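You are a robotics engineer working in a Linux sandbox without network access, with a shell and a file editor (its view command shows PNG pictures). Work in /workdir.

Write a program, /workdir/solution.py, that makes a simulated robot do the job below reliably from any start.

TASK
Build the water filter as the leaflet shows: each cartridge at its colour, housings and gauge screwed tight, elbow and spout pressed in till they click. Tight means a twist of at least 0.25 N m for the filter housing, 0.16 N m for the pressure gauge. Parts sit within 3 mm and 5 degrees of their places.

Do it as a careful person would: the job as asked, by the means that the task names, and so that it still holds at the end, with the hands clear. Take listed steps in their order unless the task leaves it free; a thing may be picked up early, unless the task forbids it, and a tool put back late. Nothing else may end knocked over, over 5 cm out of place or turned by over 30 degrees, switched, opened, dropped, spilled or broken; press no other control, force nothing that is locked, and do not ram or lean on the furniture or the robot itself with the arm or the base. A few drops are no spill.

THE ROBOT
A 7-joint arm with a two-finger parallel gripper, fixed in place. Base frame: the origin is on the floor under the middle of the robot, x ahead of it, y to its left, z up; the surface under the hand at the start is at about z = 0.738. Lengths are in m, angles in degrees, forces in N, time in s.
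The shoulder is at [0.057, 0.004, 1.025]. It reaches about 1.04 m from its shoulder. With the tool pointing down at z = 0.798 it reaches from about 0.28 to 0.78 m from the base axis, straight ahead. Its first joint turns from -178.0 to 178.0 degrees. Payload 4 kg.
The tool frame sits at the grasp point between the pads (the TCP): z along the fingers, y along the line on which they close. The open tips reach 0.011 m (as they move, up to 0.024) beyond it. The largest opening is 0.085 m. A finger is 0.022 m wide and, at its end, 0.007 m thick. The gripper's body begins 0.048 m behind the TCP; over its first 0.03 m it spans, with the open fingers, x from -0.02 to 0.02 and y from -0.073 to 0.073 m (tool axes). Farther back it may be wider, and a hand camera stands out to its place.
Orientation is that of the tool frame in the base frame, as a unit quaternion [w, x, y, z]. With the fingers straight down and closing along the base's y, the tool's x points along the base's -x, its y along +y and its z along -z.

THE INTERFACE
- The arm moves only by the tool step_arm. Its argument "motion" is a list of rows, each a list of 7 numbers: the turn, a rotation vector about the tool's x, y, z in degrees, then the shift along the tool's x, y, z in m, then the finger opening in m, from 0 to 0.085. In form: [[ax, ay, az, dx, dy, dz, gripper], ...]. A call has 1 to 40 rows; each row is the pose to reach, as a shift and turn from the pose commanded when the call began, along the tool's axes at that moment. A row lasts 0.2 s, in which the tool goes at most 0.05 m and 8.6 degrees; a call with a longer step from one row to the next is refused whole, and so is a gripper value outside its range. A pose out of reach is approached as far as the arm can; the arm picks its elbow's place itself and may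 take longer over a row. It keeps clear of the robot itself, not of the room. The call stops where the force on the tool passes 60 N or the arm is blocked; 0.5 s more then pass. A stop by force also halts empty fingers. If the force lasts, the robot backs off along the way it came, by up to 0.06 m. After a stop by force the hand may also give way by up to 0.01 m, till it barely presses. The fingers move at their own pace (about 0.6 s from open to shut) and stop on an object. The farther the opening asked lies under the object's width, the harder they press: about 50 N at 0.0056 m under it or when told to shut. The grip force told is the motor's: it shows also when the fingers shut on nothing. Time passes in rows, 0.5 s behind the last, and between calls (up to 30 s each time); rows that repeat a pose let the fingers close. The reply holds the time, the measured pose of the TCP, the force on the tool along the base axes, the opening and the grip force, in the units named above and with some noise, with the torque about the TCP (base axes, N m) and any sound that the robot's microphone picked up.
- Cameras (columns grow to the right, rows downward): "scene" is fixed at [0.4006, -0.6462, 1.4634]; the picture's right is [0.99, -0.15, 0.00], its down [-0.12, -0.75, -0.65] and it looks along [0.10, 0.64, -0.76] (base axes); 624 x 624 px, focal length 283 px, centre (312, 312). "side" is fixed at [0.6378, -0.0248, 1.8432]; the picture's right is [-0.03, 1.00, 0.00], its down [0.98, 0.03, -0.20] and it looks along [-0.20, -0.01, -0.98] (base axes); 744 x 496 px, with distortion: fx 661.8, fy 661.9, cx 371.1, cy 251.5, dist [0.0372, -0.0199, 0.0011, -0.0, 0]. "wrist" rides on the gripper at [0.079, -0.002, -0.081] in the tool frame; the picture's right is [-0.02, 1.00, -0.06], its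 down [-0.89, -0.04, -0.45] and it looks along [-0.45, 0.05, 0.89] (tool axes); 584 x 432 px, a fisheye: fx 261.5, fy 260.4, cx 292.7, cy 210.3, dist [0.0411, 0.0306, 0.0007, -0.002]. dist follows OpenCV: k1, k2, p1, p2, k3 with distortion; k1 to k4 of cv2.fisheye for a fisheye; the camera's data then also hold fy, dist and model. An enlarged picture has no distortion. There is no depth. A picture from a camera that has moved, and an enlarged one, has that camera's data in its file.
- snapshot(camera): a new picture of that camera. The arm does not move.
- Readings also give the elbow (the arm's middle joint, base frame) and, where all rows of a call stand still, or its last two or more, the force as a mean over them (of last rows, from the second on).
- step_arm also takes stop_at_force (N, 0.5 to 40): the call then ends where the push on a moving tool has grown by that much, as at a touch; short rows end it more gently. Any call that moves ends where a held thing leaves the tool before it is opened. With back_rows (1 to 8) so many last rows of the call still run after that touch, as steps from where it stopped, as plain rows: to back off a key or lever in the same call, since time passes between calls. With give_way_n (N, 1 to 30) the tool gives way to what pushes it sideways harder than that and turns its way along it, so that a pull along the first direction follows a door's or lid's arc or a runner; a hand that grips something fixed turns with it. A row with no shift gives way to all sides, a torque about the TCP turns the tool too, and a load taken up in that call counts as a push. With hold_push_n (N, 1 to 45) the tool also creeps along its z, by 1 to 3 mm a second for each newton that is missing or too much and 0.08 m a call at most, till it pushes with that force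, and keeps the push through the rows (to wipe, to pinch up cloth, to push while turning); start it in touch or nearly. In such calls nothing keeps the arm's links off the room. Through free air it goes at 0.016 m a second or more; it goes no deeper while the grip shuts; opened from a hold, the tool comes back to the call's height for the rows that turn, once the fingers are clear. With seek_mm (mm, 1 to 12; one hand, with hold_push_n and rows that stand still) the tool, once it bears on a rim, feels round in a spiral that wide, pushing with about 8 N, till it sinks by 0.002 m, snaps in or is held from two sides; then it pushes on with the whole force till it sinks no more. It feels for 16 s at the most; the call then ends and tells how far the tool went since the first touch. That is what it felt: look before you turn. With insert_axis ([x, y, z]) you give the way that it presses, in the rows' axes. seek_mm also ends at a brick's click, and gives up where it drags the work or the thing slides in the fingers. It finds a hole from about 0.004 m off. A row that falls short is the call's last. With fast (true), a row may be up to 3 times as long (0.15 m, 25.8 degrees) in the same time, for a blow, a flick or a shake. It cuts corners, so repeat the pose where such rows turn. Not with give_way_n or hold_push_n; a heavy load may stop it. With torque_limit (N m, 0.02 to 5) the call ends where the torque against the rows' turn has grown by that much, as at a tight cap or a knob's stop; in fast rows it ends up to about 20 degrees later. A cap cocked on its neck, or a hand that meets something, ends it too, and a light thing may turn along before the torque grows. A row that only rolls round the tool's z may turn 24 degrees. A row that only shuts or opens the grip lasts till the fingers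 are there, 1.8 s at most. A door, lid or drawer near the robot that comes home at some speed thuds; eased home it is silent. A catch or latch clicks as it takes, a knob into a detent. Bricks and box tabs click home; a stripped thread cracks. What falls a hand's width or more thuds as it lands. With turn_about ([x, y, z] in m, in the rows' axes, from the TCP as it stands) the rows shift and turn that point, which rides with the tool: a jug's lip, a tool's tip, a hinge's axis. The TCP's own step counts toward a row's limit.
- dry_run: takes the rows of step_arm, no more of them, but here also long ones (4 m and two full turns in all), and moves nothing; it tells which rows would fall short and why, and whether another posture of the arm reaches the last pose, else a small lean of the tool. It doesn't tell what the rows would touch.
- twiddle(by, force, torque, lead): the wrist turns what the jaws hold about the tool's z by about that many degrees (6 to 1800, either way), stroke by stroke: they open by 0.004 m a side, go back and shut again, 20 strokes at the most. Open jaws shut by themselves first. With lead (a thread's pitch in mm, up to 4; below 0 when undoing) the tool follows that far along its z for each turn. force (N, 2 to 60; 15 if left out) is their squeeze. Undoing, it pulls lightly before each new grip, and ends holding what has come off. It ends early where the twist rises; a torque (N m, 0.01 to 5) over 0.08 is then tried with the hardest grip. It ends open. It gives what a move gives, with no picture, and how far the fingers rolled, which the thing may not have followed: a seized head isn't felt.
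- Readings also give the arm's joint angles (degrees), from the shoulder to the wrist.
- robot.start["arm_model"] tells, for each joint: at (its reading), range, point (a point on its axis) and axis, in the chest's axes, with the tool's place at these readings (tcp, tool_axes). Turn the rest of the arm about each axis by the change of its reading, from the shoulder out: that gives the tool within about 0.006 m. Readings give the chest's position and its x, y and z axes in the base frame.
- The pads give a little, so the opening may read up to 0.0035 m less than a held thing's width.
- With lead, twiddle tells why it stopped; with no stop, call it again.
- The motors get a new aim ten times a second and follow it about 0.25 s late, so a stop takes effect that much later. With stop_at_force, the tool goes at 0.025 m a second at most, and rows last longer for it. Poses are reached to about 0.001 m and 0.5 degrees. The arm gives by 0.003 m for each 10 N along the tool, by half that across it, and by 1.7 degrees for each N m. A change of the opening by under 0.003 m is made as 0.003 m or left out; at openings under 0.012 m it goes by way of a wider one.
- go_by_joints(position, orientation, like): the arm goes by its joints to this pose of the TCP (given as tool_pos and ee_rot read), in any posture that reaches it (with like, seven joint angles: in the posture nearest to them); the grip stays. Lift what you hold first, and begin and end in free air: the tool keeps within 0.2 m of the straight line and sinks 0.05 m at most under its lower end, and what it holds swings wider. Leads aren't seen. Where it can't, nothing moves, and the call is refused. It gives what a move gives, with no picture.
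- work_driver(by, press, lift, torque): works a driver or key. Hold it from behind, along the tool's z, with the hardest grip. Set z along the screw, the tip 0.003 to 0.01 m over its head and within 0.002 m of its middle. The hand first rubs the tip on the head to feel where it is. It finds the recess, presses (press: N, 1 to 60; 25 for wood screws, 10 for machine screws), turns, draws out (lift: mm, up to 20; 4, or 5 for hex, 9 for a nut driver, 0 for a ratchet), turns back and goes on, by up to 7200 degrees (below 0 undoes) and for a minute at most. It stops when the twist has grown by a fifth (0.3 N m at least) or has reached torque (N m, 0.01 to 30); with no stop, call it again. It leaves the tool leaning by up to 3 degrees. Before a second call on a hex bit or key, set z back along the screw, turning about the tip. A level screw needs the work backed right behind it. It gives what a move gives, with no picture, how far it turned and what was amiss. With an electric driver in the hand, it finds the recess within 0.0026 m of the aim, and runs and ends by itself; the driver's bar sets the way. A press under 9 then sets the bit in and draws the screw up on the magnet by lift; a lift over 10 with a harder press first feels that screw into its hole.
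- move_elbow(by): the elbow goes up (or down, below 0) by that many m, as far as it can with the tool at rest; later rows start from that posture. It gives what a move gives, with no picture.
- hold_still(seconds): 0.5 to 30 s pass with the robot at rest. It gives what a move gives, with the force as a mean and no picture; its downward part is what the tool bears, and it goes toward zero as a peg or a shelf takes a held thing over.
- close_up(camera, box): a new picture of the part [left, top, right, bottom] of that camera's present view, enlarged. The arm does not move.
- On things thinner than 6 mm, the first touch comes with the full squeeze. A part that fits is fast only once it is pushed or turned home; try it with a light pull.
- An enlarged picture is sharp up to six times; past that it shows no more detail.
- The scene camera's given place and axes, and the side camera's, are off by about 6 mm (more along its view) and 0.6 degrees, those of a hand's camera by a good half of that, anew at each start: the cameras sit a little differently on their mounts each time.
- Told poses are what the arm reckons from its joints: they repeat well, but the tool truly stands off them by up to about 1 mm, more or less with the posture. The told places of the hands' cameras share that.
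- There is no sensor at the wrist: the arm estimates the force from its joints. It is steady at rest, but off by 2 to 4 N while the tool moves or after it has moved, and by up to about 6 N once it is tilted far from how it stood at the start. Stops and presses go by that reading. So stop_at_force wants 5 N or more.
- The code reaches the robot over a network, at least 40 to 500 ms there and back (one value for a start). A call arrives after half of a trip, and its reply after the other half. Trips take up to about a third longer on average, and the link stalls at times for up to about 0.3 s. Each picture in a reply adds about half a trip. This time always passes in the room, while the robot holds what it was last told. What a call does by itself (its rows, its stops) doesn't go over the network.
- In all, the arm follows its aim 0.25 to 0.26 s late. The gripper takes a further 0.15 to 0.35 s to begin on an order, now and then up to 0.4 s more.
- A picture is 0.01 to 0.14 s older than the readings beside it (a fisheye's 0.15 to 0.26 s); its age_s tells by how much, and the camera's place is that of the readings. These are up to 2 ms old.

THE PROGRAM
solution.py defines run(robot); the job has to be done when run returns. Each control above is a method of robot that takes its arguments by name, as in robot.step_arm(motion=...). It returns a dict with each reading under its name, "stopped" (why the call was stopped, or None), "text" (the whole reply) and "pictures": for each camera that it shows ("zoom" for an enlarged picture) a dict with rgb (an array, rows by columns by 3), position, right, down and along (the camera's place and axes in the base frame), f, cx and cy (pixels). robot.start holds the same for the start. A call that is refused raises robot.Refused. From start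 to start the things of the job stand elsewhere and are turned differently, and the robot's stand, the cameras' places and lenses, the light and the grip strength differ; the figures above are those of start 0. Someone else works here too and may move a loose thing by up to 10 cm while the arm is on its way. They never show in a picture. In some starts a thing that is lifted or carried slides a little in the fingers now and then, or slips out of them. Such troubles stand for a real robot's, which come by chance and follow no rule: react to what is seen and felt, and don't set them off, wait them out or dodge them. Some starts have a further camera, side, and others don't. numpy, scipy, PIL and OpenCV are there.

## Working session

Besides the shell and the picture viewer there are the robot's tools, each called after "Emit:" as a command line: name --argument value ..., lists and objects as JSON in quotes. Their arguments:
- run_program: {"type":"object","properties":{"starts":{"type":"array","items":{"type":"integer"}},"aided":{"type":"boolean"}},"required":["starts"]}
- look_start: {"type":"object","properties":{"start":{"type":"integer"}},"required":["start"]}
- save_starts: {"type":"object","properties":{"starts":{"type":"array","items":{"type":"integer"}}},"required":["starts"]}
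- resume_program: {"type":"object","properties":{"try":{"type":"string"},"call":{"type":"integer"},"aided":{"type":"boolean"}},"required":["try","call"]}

Start 0 reads:
time_s: 0.0
tool_pos: [0.4788, -0.0517, 1.0358]
ee_rot: [0.0, 0.0, 1.0, 0.0]
force: [0.0, 0.0, 0.0]
torque: [0.0, 0.0, 0.0]
finger_gap: 0.0852
grip_force: 0.1
joint angles: [-141.3, -42.6, -87.6, 87.4, -42.6, 93.5, -128.8]
elbow: [0.2778, 0.1899, 1.3299]
chest position: [0.0001, -0.0002, 1.0249]
chest axes: [[1.0, 0.0003, 0.0], [-0.0003, 1.0, 0.0], [0.0, 0.0, 1.0]]
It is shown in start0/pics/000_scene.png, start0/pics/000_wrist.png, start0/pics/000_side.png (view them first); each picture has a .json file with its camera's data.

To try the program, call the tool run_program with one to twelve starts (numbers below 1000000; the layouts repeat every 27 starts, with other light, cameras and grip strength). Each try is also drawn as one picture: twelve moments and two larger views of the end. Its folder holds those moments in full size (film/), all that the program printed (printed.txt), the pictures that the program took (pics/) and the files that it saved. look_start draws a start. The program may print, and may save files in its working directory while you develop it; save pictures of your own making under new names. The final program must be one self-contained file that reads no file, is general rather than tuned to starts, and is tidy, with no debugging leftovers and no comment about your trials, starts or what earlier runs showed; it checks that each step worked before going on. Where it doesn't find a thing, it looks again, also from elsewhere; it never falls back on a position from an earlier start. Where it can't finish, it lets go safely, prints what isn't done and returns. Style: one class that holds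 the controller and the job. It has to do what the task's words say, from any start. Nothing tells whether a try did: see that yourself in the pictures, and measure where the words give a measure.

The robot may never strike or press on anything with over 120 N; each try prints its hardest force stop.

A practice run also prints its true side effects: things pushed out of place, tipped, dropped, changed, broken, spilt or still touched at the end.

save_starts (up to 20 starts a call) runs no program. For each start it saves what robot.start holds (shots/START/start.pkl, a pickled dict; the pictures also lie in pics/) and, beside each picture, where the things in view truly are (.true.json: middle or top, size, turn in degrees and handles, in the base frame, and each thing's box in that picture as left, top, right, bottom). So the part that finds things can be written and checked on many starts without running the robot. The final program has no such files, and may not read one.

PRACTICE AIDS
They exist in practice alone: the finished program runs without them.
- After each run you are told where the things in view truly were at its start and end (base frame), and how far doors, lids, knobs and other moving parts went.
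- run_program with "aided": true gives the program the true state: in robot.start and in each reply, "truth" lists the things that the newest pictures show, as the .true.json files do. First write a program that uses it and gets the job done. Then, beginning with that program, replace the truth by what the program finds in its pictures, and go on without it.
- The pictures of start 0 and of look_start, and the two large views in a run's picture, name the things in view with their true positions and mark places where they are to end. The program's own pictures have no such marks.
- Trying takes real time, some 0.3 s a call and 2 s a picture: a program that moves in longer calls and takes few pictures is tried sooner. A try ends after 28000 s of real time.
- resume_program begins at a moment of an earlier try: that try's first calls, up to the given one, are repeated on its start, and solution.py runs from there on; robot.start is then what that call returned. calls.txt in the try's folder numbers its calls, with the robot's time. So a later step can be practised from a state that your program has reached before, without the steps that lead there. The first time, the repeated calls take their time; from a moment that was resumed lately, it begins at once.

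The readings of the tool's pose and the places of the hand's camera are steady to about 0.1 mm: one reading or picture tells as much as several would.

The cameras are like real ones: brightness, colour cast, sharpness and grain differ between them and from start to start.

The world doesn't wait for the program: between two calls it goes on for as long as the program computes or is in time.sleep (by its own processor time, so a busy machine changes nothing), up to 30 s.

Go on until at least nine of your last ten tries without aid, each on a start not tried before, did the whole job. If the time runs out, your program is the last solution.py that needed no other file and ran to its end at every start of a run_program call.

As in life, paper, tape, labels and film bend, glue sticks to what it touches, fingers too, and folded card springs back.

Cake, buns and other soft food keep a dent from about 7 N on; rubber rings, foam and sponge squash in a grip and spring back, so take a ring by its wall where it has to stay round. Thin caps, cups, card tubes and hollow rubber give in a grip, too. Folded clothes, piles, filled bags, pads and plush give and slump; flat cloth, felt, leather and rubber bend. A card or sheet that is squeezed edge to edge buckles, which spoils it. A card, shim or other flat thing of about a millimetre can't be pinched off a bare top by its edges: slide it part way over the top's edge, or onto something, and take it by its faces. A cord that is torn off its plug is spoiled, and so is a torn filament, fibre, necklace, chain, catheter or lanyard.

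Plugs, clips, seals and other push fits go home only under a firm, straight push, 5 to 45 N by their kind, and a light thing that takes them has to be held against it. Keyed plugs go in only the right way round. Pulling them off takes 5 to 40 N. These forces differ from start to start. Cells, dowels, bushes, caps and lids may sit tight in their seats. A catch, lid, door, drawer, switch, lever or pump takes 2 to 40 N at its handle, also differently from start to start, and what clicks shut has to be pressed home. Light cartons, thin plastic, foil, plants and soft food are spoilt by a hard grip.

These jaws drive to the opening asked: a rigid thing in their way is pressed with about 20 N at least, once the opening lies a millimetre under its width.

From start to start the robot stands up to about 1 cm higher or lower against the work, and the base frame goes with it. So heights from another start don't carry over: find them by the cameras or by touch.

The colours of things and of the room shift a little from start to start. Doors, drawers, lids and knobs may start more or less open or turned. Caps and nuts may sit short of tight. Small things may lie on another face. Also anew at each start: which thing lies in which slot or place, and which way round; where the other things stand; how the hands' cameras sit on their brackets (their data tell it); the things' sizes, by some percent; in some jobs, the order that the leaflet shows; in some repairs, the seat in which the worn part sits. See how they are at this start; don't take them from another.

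```bash
cd /workdir && ls -laR . | head -50 && for f in start0/pics/*.json; do echo $f; cat $f; echo; done; nproc; free -g; python3 -c "import cv2, scipy, numpy; print(cv2.__version__, scipy.__version__, numpy.__version__)"; python3 --version; pip list 2>/dev/null
```

```text
.:
total 16
drwxr-xr-x  4 agent agent 4096 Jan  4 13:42 .
drwxr-xr-x 22 root  root  4096 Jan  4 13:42 ..
drwxr-xr-x  2 agent agent 4096 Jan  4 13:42 pics
drwxr-xr-x  3 agent agent 4096 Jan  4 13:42 start0

./pics:
total 8
drwxr-xr-x 2 agent agent 4096 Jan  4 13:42 .
drwxr-xr-x 4 agent agent 4096 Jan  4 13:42 ..

./start0:
total 12
drwxr-xr-x 3 agent agent 4096 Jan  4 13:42 .
drwxr-xr-x 4 agent agent 4096 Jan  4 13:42 ..
drwxr-xr-x 2 agent agent 4096 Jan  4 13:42 pics

./start0/pics:
total 1592
drwxr-xr-x 2 agent agent   4096 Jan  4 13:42 .
drwxr-xr-x 3 agent agent   4096 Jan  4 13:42 ..
-rw-r--r-- 1 agent agent    199 Jan  1  1970 000_scene.json
-rw-r--r-- 1 agent agent 668746 Jan  1  1970 000_scene.png
-rw-r--r-- 1 agent agent    274 Jan  1  1970 000_side.json
-rw-r--r-- 1 agent agent 571336 Jan  1  1970 000_side.png
-rw-r--r-- 1 agent agent    271 Jan  1  1970 000_wrist.json
-rw-r--r-- 1 agent agent 360847 Jan  1  1970 000_wrist.png
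start0/pics/000_scene.json
{"position": [0.4006, -0.6462, 1.4634], "right": [0.9882, -0.1532, 0.0], "down": [-0.1162, -0.7493, -0.6519], "along": [0.0999, 0.6442, -0.7583], "f": 283.4, "cx": 312.0, "cy": 312.0, "age_s": 0.086}
start0/pics/000_side.json
{"position": [0.6378, -0.0248, 1.8432], "right": [-0.0317, 0.9995, 0.0], "down": [0.9797, 0.031, -0.1982], "along": [-0.1981, -0.0063, -0.9802], "f": 661.8, "cx": 371.1, "cy": 251.5, "fy": 661.9, "dist": [0.0372, -0.0199, 0.0011, -0.0, 0], "model": "radial", "age_s": 0.046}
start0/pics/000_wrist.json
{"position": [0.4003, -0.0522, 1.1181], "right": [0.0171, 0.9977, 0.0655], "down": [0.8939, -0.0446, 0.4461], "along": [0.448, 0.0509, -0.8926], "f": 261.5, "cx": 292.7, "cy": 210.3, "fy": 260.4, "dist": [0.0411, 0.0306, 0.0007, -0.002], "model": "fisheye", "age_s": 0.2}
2
               total        used        free      shared  buff/cache   available
Mem:               3           0           3           0           0           3
Swap:              0           0           0
4.12.0 1.16.1 2.3.5
Python 3.13.15
```

View /workdir/start0/pics/000_scene.png

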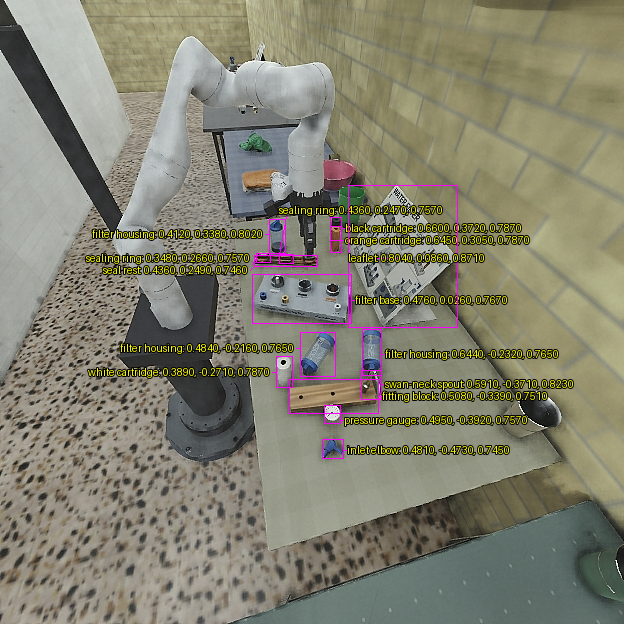

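View /workdir/start0/pics/000_wrist.png

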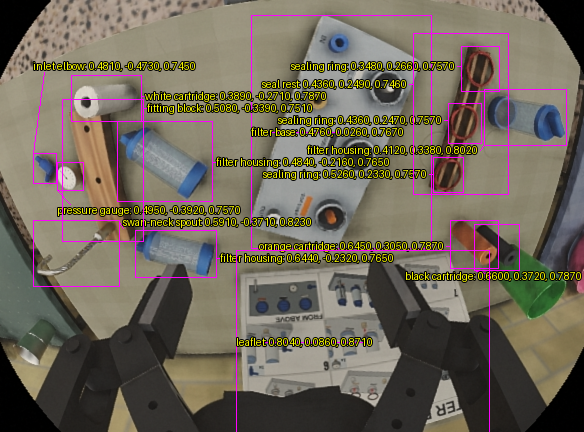

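View /workdir/start0/pics/000_side.png

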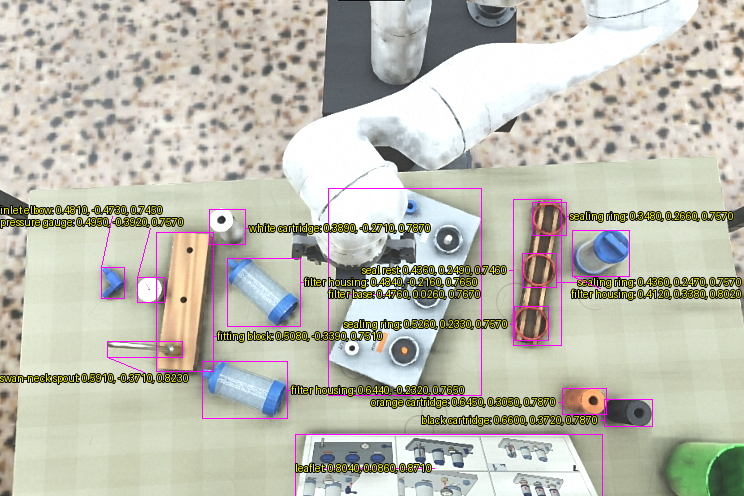

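Emit:
save_starts --starts '[0,1,2,3,4,5,6,7,8,9,10,11,12,13,14,15,16,17,18,19]'

```text
shots/0: start.pkl, pics/000_scene.true.json, pics/000_wrist.true.json, pics/000_side.true.json
shots/1: start.pkl, pics/000_scene.true.json, pics/000_wrist.true.json, pics/000_side.true.json
shots/2: start.pkl, pics/000_scene.true.json, pics/000_wrist.true.json, pics/000_side.true.json
shots/3: start.pkl, pics/000_scene.true.json, pics/000_wrist.true.json, pics/000_side.true.json
shots/4: start.pkl, pics/000_scene.true.json, pics/000_wrist.true.json, pics/000_side.true.json
shots/5: start.pkl, pics/000_scene.true.json, pics/000_wrist.true.json, pics/000_side.true.json
shots/6: start.pkl, pics/000_scene.true.json, pics/000_wrist.true.json, pics/000_side.true.json
shots/7: start.pkl, pics/000_scene.true.json, pics/000_wrist.true.json, pics/000_side.true.json
shots/8: start.pkl, pics/000_scene.true.json, pics/000_wrist.true.json, pics/000_side.true.json
shots/9: start.pkl, pics/000_scene.true.json, pics/000_wrist.true.json, pics/000_side.true.json
shots/10: start.pkl, pics/000_scene.true.json, pics/000_wrist.true.json, pics/000_side.true.json
shots/11: start.pkl, pics/000_scene.true.json, pics/000_wrist.true.json, pics/000_side.true.json
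shots/12: start.pkl, pics/000_scene.true.json, pics/000_wrist.true.json, pics/000_side.true.json
shots/13: start.pkl, pics/000_scene.true.json, pics/000_wrist.true.json, pics/000_side.true.json
shots/14: start.pkl, pics/000_scene.true.json, pics/000_wrist.true.json, pics/000_side.true.json
shots/15: start.pkl, pics/000_scene.true.json, pics/000_wrist.true.json, pics/000_side.true.json
shots/16: start.pkl, pics/000_scene.true.json, pics/000_wrist.true.json, pics/000_side.true.json
shots/17: start.pkl, pics/000_scene.true.json, pics/000_wrist.true.json, pics/000_side.true.json
shots/18: start.pkl, pics/000_scene.true.json, pics/000_wrist.true.json, pics/000_side.true.json
shots/19: start.pkl, pics/000_scene.true.json, pics/000_wrist.true.json, pics/000_side.true.json
```

```bash
cd /workdir && ls shots shots/0 shots/0/pics; cat shots/0/pics/*side*.true.json; python3 -c "
import pickle
d=pickle.load(open('shots/0/start.pkl','rb'))
for k,v in d.items():
    if k!='pictures': print(k,':',v)
for k,v in d['pictures'].items():
    print(k,{a:(b if a!='rgb' else b.shape) for a,b in v.items()})
"
```

```text
shots:
0
1
10
11
12
13
14
15
16
17
18
19
2
3
4
5
6
7
8
9

shots/0:
pics
start.pkl

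shots/0/pics:
000_scene.json
000_scene.png
000_scene.true.json
000_side.json
000_side.png
000_side.true.json
000_wrist.json
000_wrist.png
000_wrist.true.json
{"time_s": 0.0, "things": [{"name": "filter base", "centre": [0.476, 0.026, 0.767], "size": [0.314, 0.147, 0.058], "yaw": -20.0, "tilt": 0, "foot_top_z": [0.738, 0.796], "box": [328, 188, 481, 395]}, {"name": "sealing ring", "centre": [0.348, 0.266, 0.757], "size": [0.057, 0.057, 0.004], "yaw": 108.0, "tilt": 0, "foot_top_z": [0.755, 0.759], "box": [532, 202, 566, 235]}, {"name": "white cartridge", "centre": [0.389, -0.271, 0.787], "size": [0.037, 0.035, 0.098], "yaw": -59.0, "tilt": 0, "foot_top_z": [0.738, 0.836], "box": [209, 209, 245, 244]}, {"name": "sealing ring", "centre": [0.436, 0.247, 0.757], "size": [0.057, 0.057, 0.004], "yaw": 91.0, "tilt": 0, "foot_top_z": [0.755, 0.759], "box": [522, 253, 556, 287]}, {"name": "black cartridge", "centre": [0.66, 0.372, 0.787], "size": [0.037, 0.035, 0.098], "yaw": -175.0, "tilt": 0, "foot_top_z": [0.738, 0.836], "box": [604, 399, 652, 426]}, {"name": "sealing ring", "centre": [0.526, 0.233, 0.757], "size": [0.057, 0.057, 0.004], "yaw": 61.0, "tilt": 0, "foot_top_z": [0.755, 0.759], "box": [514, 306, 548, 340]}, {"name": "orange cartridge", "centre": [0.645, 0.305, 0.787], "size": [0.037, 0.035, 0.098], "yaw": 153.0, "tilt": 0, "foot_top_z": [0.738, 0.836], "box": [562, 388, 606, 414]}, {"name": "filter housing", "centre": [0.412, 0.338, 0.802], "size": [0.056, 0.056, 0.129], "yaw": -134.0, "tilt": 0, "foot_top_z": [0.738, 0.866], "box": [572, 230, 629, 276]}, {"name": "filter housing", "centre": [0.484, -0.216, 0.765], "size": [0.056, 0.056, 0.129], "yaw": -129.0, "tilt": 91, "foot_top_z": [0.736, 0.794], "box": [227, 258, 300, 326]}, {"name": "filter housing", "centre":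 [0.644, -0.232, 0.765], "size": [0.056, 0.056, 0.129], "yaw": -108.0, "tilt": 91, "foot_top_z": [0.736, 0.794], "box": [202, 361, 287, 418]}, {"name": "pressure gauge", "centre": [0.495, -0.392, 0.757], "size": [0.039, 0.039, 0.038], "yaw": -14.0, "tilt": 0, "foot_top_z": [0.738, 0.776], "box": [137, 277, 164, 302]}, {"name": "inlet elbow", "centre": [0.481, -0.473, 0.745], "size": [0.04, 0.018, 0.044], "yaw": 135.0, "tilt": 90, "foot_top_z": [0.734, 0.757], "box": [101, 267, 124, 298]}, {"name": "swan-neck spout", "centre": [0.591, -0.371, 0.823], "size": [0.018, 0.068, 0.154], "yaw": -2.0, "tilt": 4, "foot_top_z": [0.744, 0.903], "box": [107, 341, 182, 357]}, {"name": "fitting block", "centre": [0.508, -0.339, 0.751], "size": [0.059, 0.226, 0.026], "yaw": -92.0, "tilt": 0, "foot_top_z": [0.738, 0.763], "box": [156, 232, 213, 371]}, {"name": "leaflet", "centre": [0.804, 0.086, 0.871], "size": [0.42, 0.193, 0.265], "yaw": -88.0, "tilt": 0, "foot_top_z": [0.738, 1.003], "box": [295, 434, 602, 505]}, {"name": "seal rest", "centre": [0.436, 0.249, 0.746], "size": [0.039, 0.245, 0.017], "yaw": -100.0, "tilt": 0, "foot_top_z": [0.738, 0.755], "box": [513, 199, 561, 345]}]}stopped : None
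text : time_s: 0.0
tool_pos: [0.4788, -0.0517, 1.0358]
ee_rot: [0.0, 0.0, 1.0, 0.0]
force: [0.0, 0.0, 0.0]
torque: [0.0, 0.0, 0.0]
finger_gap: 0.0852
grip_force: 0.1
joint angles: [-141.3, -42.6, -87.6, 87.4, -42.6, 93.5, -128.8]
elbow: [0.2778, 0.1899, 1.3299]
chest position: [0.0001, -0.0002, 1.0249]
chest axes: [[1.0, 0.0003, 0.0], [-0.0003, 1.0, 0.0], [0.0, 0.0, 1.0]]
time_s : 0.0
tool_pos : [0.4788, -0.0517, 1.0358]
ee_rot : [0.0, 0.0, 1.0, 0.0]
force : [0.0, 0.0, 0.0]
torque : [0.0, 0.0, 0.0]
finger_gap : 0.0852
grip_force : 0.1
joint angles : [-141.3, -42.6, -87.6, 87.4, -42.6, 93.5, -128.8]
elbow : [0.2778, 0.1899, 1.3299]
chest position : [0.0001, -0.0002, 1.0249]
chest axes : [[1.0, 0.0003, 0.0], [-0.0003, 1.0, 0.0], [0.0, 0.0, 1.0]]
arm_model : {'at': [-141.26, -42.55, -87.63, 87.4, -42.58, 93.52, -128.76], 'range': [[-175.0, 175.0], [-126.0, 126.0], [-175.0, 175.0], [2.0, 145.0], [-175.0, 175.0], [-117.0, 117.0], [-175.0, 175.0]], 'point': [[0.06, 0.0, -0.1284], [0.0566, 0.0042, 0.0], [0.1636, 0.0982, 0.155], [0.2784, 0.19, 0.3057], [0.4125, 0.0305, 0.3141], [0.4788, -0.0518, 0.3206], [0.4789, -0.0518, 0.1532]], 'axis': [[0.0, 0.0, 1.0], [0.6258, -0.78, 0.0], [-0.5274, -0.4232, -0.7367], [0.5999, 0.4284, -0.6757], [-0.6249, 0.7783, -0.0614], [0.7798, 0.6261, -0.0005], [0.0003, 0.0003, 1.0]], 'slides': [False, False, False, False, False, False, False], 'tcp': [0.4788, -0.0518, 0.0111], 'tool_axes': [[-1.0, 0.0, 0.0003], [0.0, 1.0, -0.0003], [-0.0003, -0.0003, -1.0]]}
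scene {'position': array([ 0.4006, -0.6462,  1.4634]), 'right': array([ 0.9882, -0.1532,  0.    ]), 'down': array([-0.1162, -0.7493, -0.6519]), 'along': array([ 0.0999,  0.6442, -0.7583]), 'f': 283.4, 'cx': 312.0, 'cy': 312.0, 'age_s': 0.086, 'rgb': (624, 624, 3)}
wrist {'position': array([ 0.4003, -0.0522,  1.1181]), 'right': array([0.0171, 0.9977, 0.0655]), 'down': array([ 0.8939, -0.0446,  0.4461]), 'along': array([ 0.448 ,  0.0509, -0.8926]), 'f': 261.5, 'cx': 292.7, 'cy': 210.3, 'fy': 260.4, 'dist': array([ 0.0411,  0.0306,  0.0007, -0.002 ]), 'model': 'fisheye', 'age_s': 0.2, 'rgb': (432, 584, 3)}
side {'position': array([ 0.6378, -0.0248,  1.8432]), 'right': array([-0.0317,  0.9995,  0.    ]), 'down': array([ 0.9797,  0.031 , -0.1982]), 'along': array([-0.1981, -0.0063, -0.9802]), 'f': 661.8, 'cx': 371.1, 'cy': 251.5, 'fy': 661.9, 'dist': array([ 0.0372, -0.0199,  0.0011, -0.    ,  0.    ]), 'model': 'radial', 'age_s': 0.046, 'rgb': (496, 744, 3)}
```

Emit:
save_starts --starts '[20,21,22,23,24,25,26,27,28,29,30,31,32,33,34,35,36,37,38,39]'

```text
shots/20: start.pkl, pics/000_scene.true.json, pics/000_wrist.true.json, pics/000_side.true.json
shots/21: start.pkl, pics/000_scene.true.json, pics/000_wrist.true.json, pics/000_side.true.json
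shots/22: start.pkl, pics/000_scene.true.json, pics/000_wrist.true.json, pics/000_side.true.json
shots/23: start.pkl, pics/000_scene.true.json, pics/000_wrist.true.json, pics/000_side.true.json
shots/24: start.pkl, pics/000_scene.true.json, pics/000_wrist.true.json, pics/000_side.true.json
shots/25: start.pkl, pics/000_scene.true.json, pics/000_wrist.true.json, pics/000_side.true.json
shots/26: start.pkl, pics/000_scene.true.json, pics/000_wrist.true.json, pics/000_side.true.json
shots/27: start.pkl, pics/000_scene.true.json, pics/000_wrist.true.json, pics/000_side.true.json
shots/28: start.pkl, pics/000_scene.true.json, pics/000_wrist.true.json, pics/000_side.true.json
shots/29: start.pkl, pics/000_scene.true.json, pics/000_wrist.true.json, pics/000_side.true.json
shots/30: start.pkl, pics/000_scene.true.json, pics/000_wrist.true.json, pics/000_side.true.json
shots/31: start.pkl, pics/000_scene.true.json, pics/000_wrist.true.json, pics/000_side.true.json
shots/32: start.pkl, pics/000_scene.true.json, pics/000_wrist.true.json, pics/000_side.true.json
shots/33: start.pkl, pics/000_scene.true.json, pics/000_wrist.true.json, pics/000_side.true.json
shots/34: start.pkl, pics/000_scene.true.json, pics/000_wrist.true.json, pics/000_side.true.json
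shots/35: start.pkl, pics/000_scene.true.json, pics/000_wrist.true.json, pics/000_side.true.json
shots/36: start.pkl, pics/000_scene.true.json, pics/000_wrist.true.json, pics/000_side.true.json
shots/37: start.pkl, pics/000_scene.true.json, pics/000_wrist.true.json, pics/000_side.true.json
shots/38: start.pkl, pics/000_scene.true.json, pics/000_wrist.true.json, pics/000_side.true.json
shots/39: start.pkl, pics/000_scene.true.json, pics/000_wrist.true.json, pics/000_side.true.json
```

```bash
cd /workdir && cat > tr.py <<'E'
import json,glob,sys,pickle,os
def truth(s):
    out=[]
    for f in sorted(glob.glob(f'shots/{s}/pics/*.true.json')):
        for t in json.load(open(f))['things']:
            if not any(o['name']==t['name'] and o['centre']==t['centre'] for o in out): out.append(t)
    return out
if __name__=='__main__':
  for s in map(int,sys.argv[1:]):
    d=pickle.load(open(f'shots/{s}/start.pkl','rb'))
    print('==',s,d['tool_pos'],d['ee_rot'],list(d['pictures']),d['pictures']['scene']['position'],d['joint angles'])
    for t in sorted(truth(s),key=lambda t:t['name']):
        print('  ',t['name'],t['centre'],t['size'],t['yaw'],t['tilt'],t['foot_top_z'],{k:v for k,v in t.items() if k not in('name','centre','size','yaw','tilt','foot_top_z','box')} or '')
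E
python3 tr.py 1 2 3 27
```

```text
== 1 [0.3028, 0.3459, 1.0233] [0.0, 0.0, 1.0, 0.0] ['scene', 'wrist', 'side'] [0.3994 0.4975 1.4666] [54.8, 17.0, 0.1, 90.5, 0.0, 72.5, 125.2]
   black cartridge [0.384, 0.475, 0.792] [0.039, 0.038, 0.104] -91.0 0 [0.74, 0.844] 
   filter base [0.535, 0.104, 0.77] [0.333, 0.156, 0.061] 28.0 0 [0.74, 0.801] 
   filter housing [0.375, -0.147, 0.768] [0.059, 0.059, 0.136] -166.0 91 [0.738, 0.799] 
   filter housing [0.509, -0.099, 0.768] [0.059, 0.059, 0.136] -111.0 91 [0.738, 0.799] 
   filter housing [0.675, -0.095, 0.768] [0.059, 0.059, 0.136] 160.0 91 [0.738, 0.799] 
   inlet elbow [0.482, -0.261, 0.747] [0.043, 0.019, 0.047] -113.0 90 [0.735, 0.759] 
   orange cartridge [0.393, 0.414, 0.792] [0.039, 0.038, 0.104] 167.0 0 [0.74, 0.844] 
   pressure gauge [0.562, -0.36, 0.76] [0.042, 0.042, 0.041] -114.0 180 [0.74, 0.78] 
   seal rest [0.431, 0.323, 0.748] [0.043, 0.269, 0.017] -79.0 0 [0.74, 0.756] 
   sealing ring [0.339, 0.303, 0.758] [0.06, 0.06, 0.004] 102.0 0 [0.756, 0.761] 
   sealing ring [0.431, 0.323, 0.758] [0.06, 0.06, 0.004] 101.0 0 [0.756, 0.761] 
   sealing ring [0.528, 0.34, 0.758] [0.06, 0.06, 0.004] 102.0 0 [0.756, 0.761] 
   swan-neck spout [0.682, -0.305, 0.83] [0.019, 0.072, 0.163] -12.0 4 [0.746, 0.914] 
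   white cartridge [0.478, 0.562, 0.792] [0.039, 0.038, 0.104] -19.0 0 [0.74, 0.844] 
== 2 [0.485, 0.0518, 1.0453] [0.0, 0.0, 1.0, 0.0] ['scene', 'wrist', 'side'] [0.0537 0.4972 1.3071] [-33.0, 29.0, -63.6, 85.0, 26.0, 82.1, 148.6]
   black cartridge [0.435, 0.439, 0.79] [0.037, 0.035, 0.096] -152.0 0 [0.741, 0.838] 
   filter base [0.499, 0.12, 0.77] [0.309, 0.145, 0.057] -8.0 0 [0.741, 0.798] 
   filter housing [0.376, -0.043, 0.768] [0.055, 0.055, 0.126] -69.0 91 [0.74, 0.797] 
   filter housing [0.505, -0.07, 0.768] [0.055, 0.055, 0.126] 118.0 91 [0.74, 0.797] 
   filter housing [0.681, -0.097, 0.768] [0.055, 0.055, 0.126] -57.0 91 [0.74, 0.797] 
   fitting block [0.464, -0.279, 0.754] [0.058, 0.222, 0.025] -103.0 0 [0.741, 0.766] 
   inlet elbow [0.341, -0.188, 0.748] [0.04, 0.017, 0.043] 106.0 90 [0.737, 0.76] 
   orange cartridge [0.737, 0.375, 0.79] [0.037, 0.035, 0.096] 38.0 0 [0.741, 0.838] 
   pressure gauge [0.463, -0.219, 0.76] [0.039, 0.039, 0.038] -8.0 90 [0.738, 0.783] 
   seal rest [0.511, 0.288, 0.75] [0.038, 0.236, 0.017] -69.0 0 [0.741, 0.758] 
   sealing ring [0.433, 0.255, 0.76] [0.056, 0.056, 0.004] 107.0 0 [0.758, 0.762] 
   sealing ring [0.506, 0.285, 0.76] [0.056, 0.056, 0.004] 109.0 0 [0.758, 0.762] 
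   sealing ring [0.592, 0.321, 0.76] [0.056, 0.056, 0.004] 107.0 0 [0.758, 0.762] 
   swan-neck spout [0.537, -0.326, 0.825] [0.017, 0.067, 0.151] -13.0 4 [0.748, 0.903] 
   white cartridge [0.667, 0.394, 0.79] [0.037, 0.035, 0.096] 97.0 0 [0.741, 0.838] 
== 3 [0.1803, 0.4271, 1.0319] [0.0, 0.0, 1.0, 0.0] ['scene', 'wrist', 'side'] [ 0.3999 -0.4956  1.4662] [74.1, 19.4, 0.1, 85.4, 0.0, 75.2, 105.9]
   black cartridge [0.641, 0.568, 0.79] [0.041, 0.039, 0.107] -19.0 0 [0.737, 0.844] 
   filter base [0.487, 0.219, 0.768] [0.343, 0.161, 0.063] 140.0 0 [0.737, 0.8] 
   filter housing [0.491, -0.008, 0.766] [0.061, 0.061, 0.14] 112.0 91 [0.735, 0.798] 
   filter housing [0.647, 0.018, 0.766] [0.061, 0.061, 0.14] 89.0 91 [0.735, 0.798] 
   filter housing [0.899, 0.052, 0.766] [0.061, 0.061, 0.14] 24.0 91 [0.735, 0.798] 
   inlet elbow [0.53, -0.222, 0.744] [0.044, 0.019, 0.048] 69.0 90 [0.732, 0.757] 
   orange cartridge [0.36, 0.577, 0.79] [0.041, 0.039, 0.107] 178.0 0 [0.737, 0.844] 
   pressure gauge [0.598, -0.202, 0.757] [0.043, 0.043, 0.042] -173.0 0 [0.737, 0.778] 
   seal rest [0.445, 0.473, 0.744] [0.038, 0.237, 0.015] -88.0 0 [0.737, 0.752] 
   sealing ring [0.357, 0.471, 0.754] [0.062, 0.062, 0.004] -89.0 0 [0.752, 0.756] 
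   sealing ring [0.447, 0.472, 0.754] [0.062, 0.062, 0.004] 117.0 0 [0.752, 0.756] 
   sealing ring [0.531, 0.479, 0.754] [0.062, 0.062, 0.004] 86.0 0 [0.752, 0.756] 
   swan-neck spout [0.689, -0.158, 0.83] [0.019, 0.074, 0.168] 6.0 4 [0.743, 0.916] 
   white cartridge [0.47, 0.585, 0.79] [0.041, 0.039, 0.107] -81.0 0 [0.737, 0.844] 
== 27 [0.4925, -0.1579, 1.0517] [0.001, -0.001, 1.0, -0.001] ['scene', 'wrist', 'side'] [0.4019 0.4973 1.463 ] [8.6, 24.2, 44.6, 80.6, -16.9, 81.9, -144.1]
   black cartridge [0.66, 0.372, 0.787] [0.037, 0.035, 0.098] -175.0 0 [0.738, 0.836] 
   filter base [0.476, 0.026, 0.767] [0.314, 0.147, 0.058] -20.0 0 [0.738, 0.796] 
   filter housing [0.412, 0.338, 0.802] [0.056, 0.056, 0.129] -134.0 0 [0.738, 0.866] 
   filter housing [0.484, -0.216, 0.765] [0.056, 0.056, 0.129] -129.0 91 [0.736, 0.794] 
   filter housing [0.644, -0.232, 0.765] [0.056, 0.056, 0.129] -108.0 91 [0.736, 0.794] 
   fitting block [0.508, -0.339, 0.751] [0.059, 0.226, 0.026] -92.0 0 [0.738, 0.763] 
   inlet elbow [0.481, -0.473, 0.745] [0.04, 0.018, 0.044] 135.0 90 [0.734, 0.757] 
   orange cartridge [0.645, 0.305, 0.787] [0.037, 0.035, 0.098] 153.0 0 [0.738, 0.836] 
   pressure gauge [0.495, -0.392, 0.757] [0.039, 0.039, 0.038] -14.0 0 [0.738, 0.776] 
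   sealing ring [0.348, 0.266, 0.757] [0.057, 0.057, 0.004] 108.0 0 [0.755, 0.759] 
   sealing ring [0.436, 0.247, 0.757] [0.057, 0.057, 0.004] 91.0 0 [0.755, 0.759] 
   sealing ring [0.526, 0.233, 0.757] [0.057, 0.057, 0.004] 61.0 0 [0.755, 0.759] 
   swan-neck spout [0.591, -0.371, 0.823] [0.018, 0.068, 0.154] -2.0 4 [0.744, 0.903] 
   white cartridge [0.389, -0.271, 0.787] [0.037, 0.035, 0.098] -59.0 0 [0.738, 0.836] 
```

```bash
cd /workdir && cat > mont.py <<'E'
import pickle,numpy as np,cv2,sys
def mont(ims,cols,name,scale=1.0):
    h=max(i.shape[0] for i in ims);w=max(i.shape[1] for i in ims)
    rows=(len(ims)+cols-1)//cols
    M=np.zeros((rows*h,cols*w,3),np.uint8)
    for k,i in enumerate(ims):
        M[k//cols*h:k//cols*h+i.shape[0],k%cols*w:k%cols*w+i.shape[1]]=i
    if scale!=1: M=cv2.resize(M,None,fx=scale,fy=scale,interpolation=cv2.INTER_AREA if scale<1 else cv2.INTER_CUBIC)
    cv2.imwrite(name,M[:,:,::-1])
if __name__=='__main__':
  for j in range(3):
    ims=[]
    for s in range(j*9,j*9+9):
        d=pickle.load(open(f'shots/{s}/start.pkl','rb'))
        i=d['pictures']['side']['rgb'].copy(); cv2.putText(i,str(s),(10,30),0,1,(255,0,0),2); ims.append(i)
    mont(ims,3,f'/tmp/m{j}.png',0.9)
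E
python3 mont.py; python3 - <<'E'
import pickle,numpy as np
np.set_printoptions(precision=3,suppress=True)
for s in range(40):
    d=pickle.load(open(f'/workdir/shots/{s}/start.pkl','rb'))
    p=d['pictures']
    print(s,d['tool_pos'],[ (k,v['position'],v['rgb'].shape[:2],v['f'],v.get('model')) for k,v in p.items() if k!='wrist'],p['wrist']['f'],p['wrist']['rgb'].shape[:2],p['wrist']['position']-d['tool_pos'])
E
```

```text
0 [0.4788, -0.0517, 1.0358] [('scene', array([ 0.401, -0.646,  1.463]), (624, 624), 283.4, None), ('side', array([ 0.638, -0.025,  1.843]), (496, 744), 661.8, 'radial')] 261.5 (432, 584) [-0.079 -0.001  0.082]
1 [0.3028, 0.3459, 1.0233] [('scene', array([0.399, 0.497, 1.467]), (624, 624), 250.3, None), ('side', array([ 0.259, -0.172,  1.831]), (496, 744), 558.3, 'radial')] 260.9 (432, 584) [-0.075  0.003  0.081]
2 [0.485, 0.0518, 1.0453] [('scene', array([0.054, 0.497, 1.307]), (624, 624), 241.1, None), ('side', array([ 0.331, -0.107,  1.781]), (496, 744), 490.6, 'radial')] 244.0 (432, 584) [-0.083  0.002  0.081]
3 [0.1803, 0.4271, 1.0319] [('scene', array([ 0.4  , -0.496,  1.466]), (624, 624), 270.9, None), ('side', array([0.319, 0.088, 1.891]), (496, 744), 647.9, 'radial')] 280.2 (432, 584) [-0.085  0.004  0.084]
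4 [0.4781, 0.0948, 1.0911] [('scene', array([ 0.222, -0.645,  1.459]), (624, 624), 263.0, None), ('side', array([0.175, 0.317, 1.773]), (496, 744), 616.7, 'radial')] 256.9 (432, 584) [-0.084  0.002  0.081]
5 [0.4598, 0.0249, 1.0849] [('scene', array([ 0.402, -0.646,  1.331]), (624, 624), 288.7, None), ('side', array([0.611, 0.033, 1.868]), (496, 744), 398.9, 'radial')] 247.8 (432, 584) [-0.084 -0.001  0.083]
6 [0.4176, 0.2941, 1.0181] [('scene', array([ 0.223, -0.647,  1.471]), (624, 624), 251.2, None), ('side', array([0.358, 0.371, 1.794]), (496, 744), 435.8, 'radial')] 252.2 (432, 584) [-0.081 -0.     0.083]
7 [0.4207, 0.2457, 1.0691] [('scene', array([ 0.399, -0.646,  1.474]), (624, 624), 257.2, None), ('side', array([0.642, 0.088, 2.233]), (496, 744), 681.9, 'radial')] 239.3 (432, 584) [-0.078 -0.003  0.081]
8 [0.2512, 0.3854, 1.0518] [('scene', array([ 0.402, -0.646,  1.469]), (624, 624), 249.9, None), ('side', array([0.329, 0.08 , 1.826]), (496, 744), 632.7, 'radial')] 269.8 (432, 584) [-0.077  0.004  0.082]
9 [0.4759, -0.2623, 1.0346] [('scene', array([0.054, 0.498, 1.459]), (624, 624), 275.0, None), ('side', array([0.387, 0.405, 1.838]), (496, 744), 413.2, 'radial')] 249.9 (432, 584) [-0.083  0.     0.084]
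10 [0.4221, 0.1819, 1.0082] [('scene', array([ 0.4  , -0.646,  1.468]), (624, 624), 276.7, None), ('side', array([0.349, 0.198, 1.862]), (496, 744), 580.0, 'radial')] 267.7 (432, 584) [-0.075 -0.003  0.081]
11 [0.3118, 0.3435, 1.0378] [('scene', array([ 0.401, -0.496,  1.472]), (624, 624), 301.1, None), ('side', array([0.6  , 0.027, 1.831]), (496, 744), 517.2, 'radial')] 247.5 (432, 584) [-0.08   0.007  0.086]
12 [0.5288, -0.1232, 1.0092] [('scene', array([ 0.052, -0.497,  1.463]), (624, 624), 310.2, None), ('side', array([ 0.386, -0.264,  1.767]), (496, 744), 425.6, 'radial')] 246.1 (432, 584) [-0.083  0.005  0.082]
13 [0.3408, 0.3594, 1.0137] [('scene', array([ 0.401, -0.496,  1.462]), (624, 624), 290.2, None), ('side', array([0.353, 0.071, 1.787]), (496, 744), 661.8, 'radial')] 253.4 (432, 584) [-0.081 -0.004  0.086]
14 [0.4589, -0.036, 1.0513] [('scene', array([0.402, 0.647, 1.469]), (624, 624), 282.7, None), ('side', array([0.09 , 0.342, 2.098]), (496, 744), 668.4, 'radial')] 255.4 (432, 584) [-0.08   0.005  0.086]
15 [0.3576, 0.2895, 1.0278] [('scene', array([ 0.222, -0.646,  1.458]), (624, 624), 304.2, None), ('side', array([0.463, 0.208, 1.834]), (496, 744), 422.2, 'radial')] 270.1 (432, 584) [-0.08  -0.004  0.083]
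16 [0.4588, -0.2905, 1.0197] [('scene', array([0.402, 0.497, 1.297]), (624, 624), 254.9, None), ('side', array([0.369, 0.385, 1.786]), (496, 744), 416.5, 'radial')] 253.0 (432, 584) [-0.083  0.002  0.083]
17 [0.3655, 0.2794, 1.0613] [('scene', array([0.054, 0.499, 1.297]), (624, 624), 268.9, None), ('side', array([0.023, 0.07 , 2.078]), (496, 744), 681.9, 'radial')] 253.9 (432, 584) [-0.085  0.003  0.086]
18 [0.379, 0.3198, 1.0354] [('scene', array([ 0.402, -0.646,  1.314]), (624, 624), 277.1, None), ('side', array([0.684, 0.417, 1.812]), (496, 744), 599.8, 'radial')] 284.0 (432, 584) [-0.08  -0.003  0.083]
19 [0.448, -0.1021, 1.0657] [('scene', array([ 0.054, -0.647,  1.306]), (624, 624), 280.7, None), ('side', array([0.171, 0.294, 1.754]), (496, 744), 446.3, 'radial')] 251.3 (432, 584) [-0.084  0.     0.086]
20 [0.5063, 0.0019, 1.0004] [('scene', array([0.402, 0.497, 1.309]), (624, 624), 241.4, None), ('side', array([0.313, 0.099, 1.878]), (496, 744), 551.1, 'radial')] 267.2 (432, 584) [-0.081 -0.003  0.081]
21 [0.3789, 0.3013, 1.0666] [('scene', array([ 0.222, -0.646,  1.458]), (624, 624), 312.2, None), ('side', array([ 0.247, -0.032,  1.81 ]), (496, 744), 656.3, 'radial')] 271.0 (432, 584) [-0.086  0.002  0.087]
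22 [0.4558, -0.2958, 1.0559] [('scene', array([0.054, 0.497, 1.467]), (624, 624), 321.2, None), ('side', array([0.233, 0.123, 1.844]), (496, 744), 657.1, 'radial')] 264.7 (432, 584) [-0.086  0.007  0.086]
23 [0.4499, 0.0948, 1.0587] [('scene', array([ 0.222, -0.647,  1.463]), (624, 624), 271.6, None), ('side', array([0.262, 0.043, 2.136]), (496, 744), 668.4, 'radial')] 256.1 (432, 584) [-0.081  0.004  0.086]
24 [0.5047, 0.2137, 0.9921] [('scene', array([ 0.4  , -0.495,  1.468]), (624, 624), 233.8, None), ('side', array([ 0.181, -0.056,  2.229]), (496, 744), 675.1, 'radial')] 248.2 (432, 584) [-0.081  0.007  0.083]
25 [0.4517, -0.2444, 0.993] [('scene', array([ 0.053, -0.497,  1.457]), (624, 624), 322.3, None), ('side', array([0.298, 0.255, 1.779]), (496, 744), 426.4, 'radial')] 257.3 (432, 584) [-0.082  0.004  0.083]
26 [0.368, 0.2754, 1.02] [('scene', array([ 0.402, -0.646,  1.474]), (624, 624), 278.7, None), ('side', array([0.305, 0.228, 1.816]), (496, 744), 503.2, 'radial')] 248.0 (432, 584) [-0.079  0.005  0.087]
27 [0.4925, -0.1579, 1.0517] [('scene', array([0.402, 0.497, 1.463]), (624, 624), 264.2, None), ('side', array([0.132, 0.175, 2.142]), (496, 744), 681.9, 'radial')] 249.2 (432, 584) [-0.08  -0.001  0.085]
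28 [0.4337, 0.2698, 1.0837] [('scene', array([ 0.053, -0.497,  1.468]), (624, 624), 301.9, None), ('side', array([ 0.259, -0.137,  1.84 ]), (496, 744), 598.4, 'radial')] 275.3 (432, 584) [-0.081  0.006  0.081]
29 [0.5352, -0.1441, 0.9994] [('scene', array([ 0.053, -0.496,  1.468]), (624, 624), 262.2, None), ('side', array([0.308, 0.336, 1.74 ]), (496, 744), 522.0, 'radial')] 251.5 (432, 584) [-0.078  0.005  0.08 ]
30 [0.4437, 0.0898, 1.0919] [('scene', array([ 0.223, -0.646,  1.307]), (624, 624), 241.8, None), ('side', array([0.674, 0.116, 1.917]), (496, 744), 405.4, 'radial')] 257.9 (432, 584) [-0.084  0.005  0.086]
31 [0.2349, 0.3954, 1.0603] [('scene', array([ 0.401, -0.645,  1.299]), (624, 624), 279.4, None), ('side', array([ 0.328, -0.058,  1.794]), (496, 744), 591.4, 'radial')] 265.7 (432, 584) [-0.076  0.006  0.082]
32 [0.4596, 0.0232, 1.0847] [('scene', array([ 0.399, -0.646,  1.331]), (624, 624), 259.7, None), ('side', array([0.252, 0.102, 1.831]), (496, 744), 609.3, 'radial')] 260.6 (432, 584) [-0.076 -0.001  0.083]
33 [0.4603, -0.0132, 1.0537] [('scene', array([0.402, 0.497, 1.31 ]), (624, 624), 233.4, None), ('side', array([ 0.296, -0.157,  2.162]), (496, 744), 688.7, 'radial')] 252.8 (432, 584) [-0.08   0.002  0.084]
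34 [0.4712, 0.3449, 1.005] [('scene', array([ 0.402, -0.497,  1.315]), (624, 624), 234.6, None), ('side', array([ 0.459, -0.235,  1.85 ]), (496, 744), 468.8, 'radial')] 244.5 (432, 584) [-0.086  0.003  0.086]
35 [0.3295, 0.3647, 1.0038] [('scene', array([ 0.4  , -0.645,  1.47 ]), (624, 624), 287.4, None), ('side', array([0.362, 0.302, 1.824]), (496, 744), 534.5, 'radial')] 251.3 (432, 584) [-0.082  0.001  0.082]
36 [0.4236, 0.329, 0.9985] [('scene', array([ 0.224, -0.498,  1.458]), (624, 624), 245.9, None), ('side', array([0.312, 0.324, 1.853]), (496, 744), 502.2, 'radial')] 248.1 (432, 584) [-0.075  0.001  0.081]
37 [0.4554, -0.0641, 1.1038] [('scene', array([0.223, 0.647, 1.468]), (624, 624), 234.5, None), ('side', array([0.231, 0.342, 1.823]), (496, 744), 471.7, 'radial')] 271.4 (432, 584) [-0.081  0.001  0.084]
38 [0.5414, 0.075, 1.0231] [('scene', array([0.054, 0.497, 1.313]), (624, 624), 262.2, None), ('side', array([ 0.671, -0.103,  2.168]), (496, 744), 663.1, 'radial')] 260.4 (432, 584) [-0.083 -0.004  0.085]
39 [0.4496, 0.0959, 1.0604] [('scene', array([ 0.221, -0.647,  1.464]), (624, 624), 263.6, None), ('side', array([0.391, 0.06 , 1.811]), (496, 744), 514.6, 'radial')] 240.7 (432, 584) [-0.085  0.006  0.086]
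```

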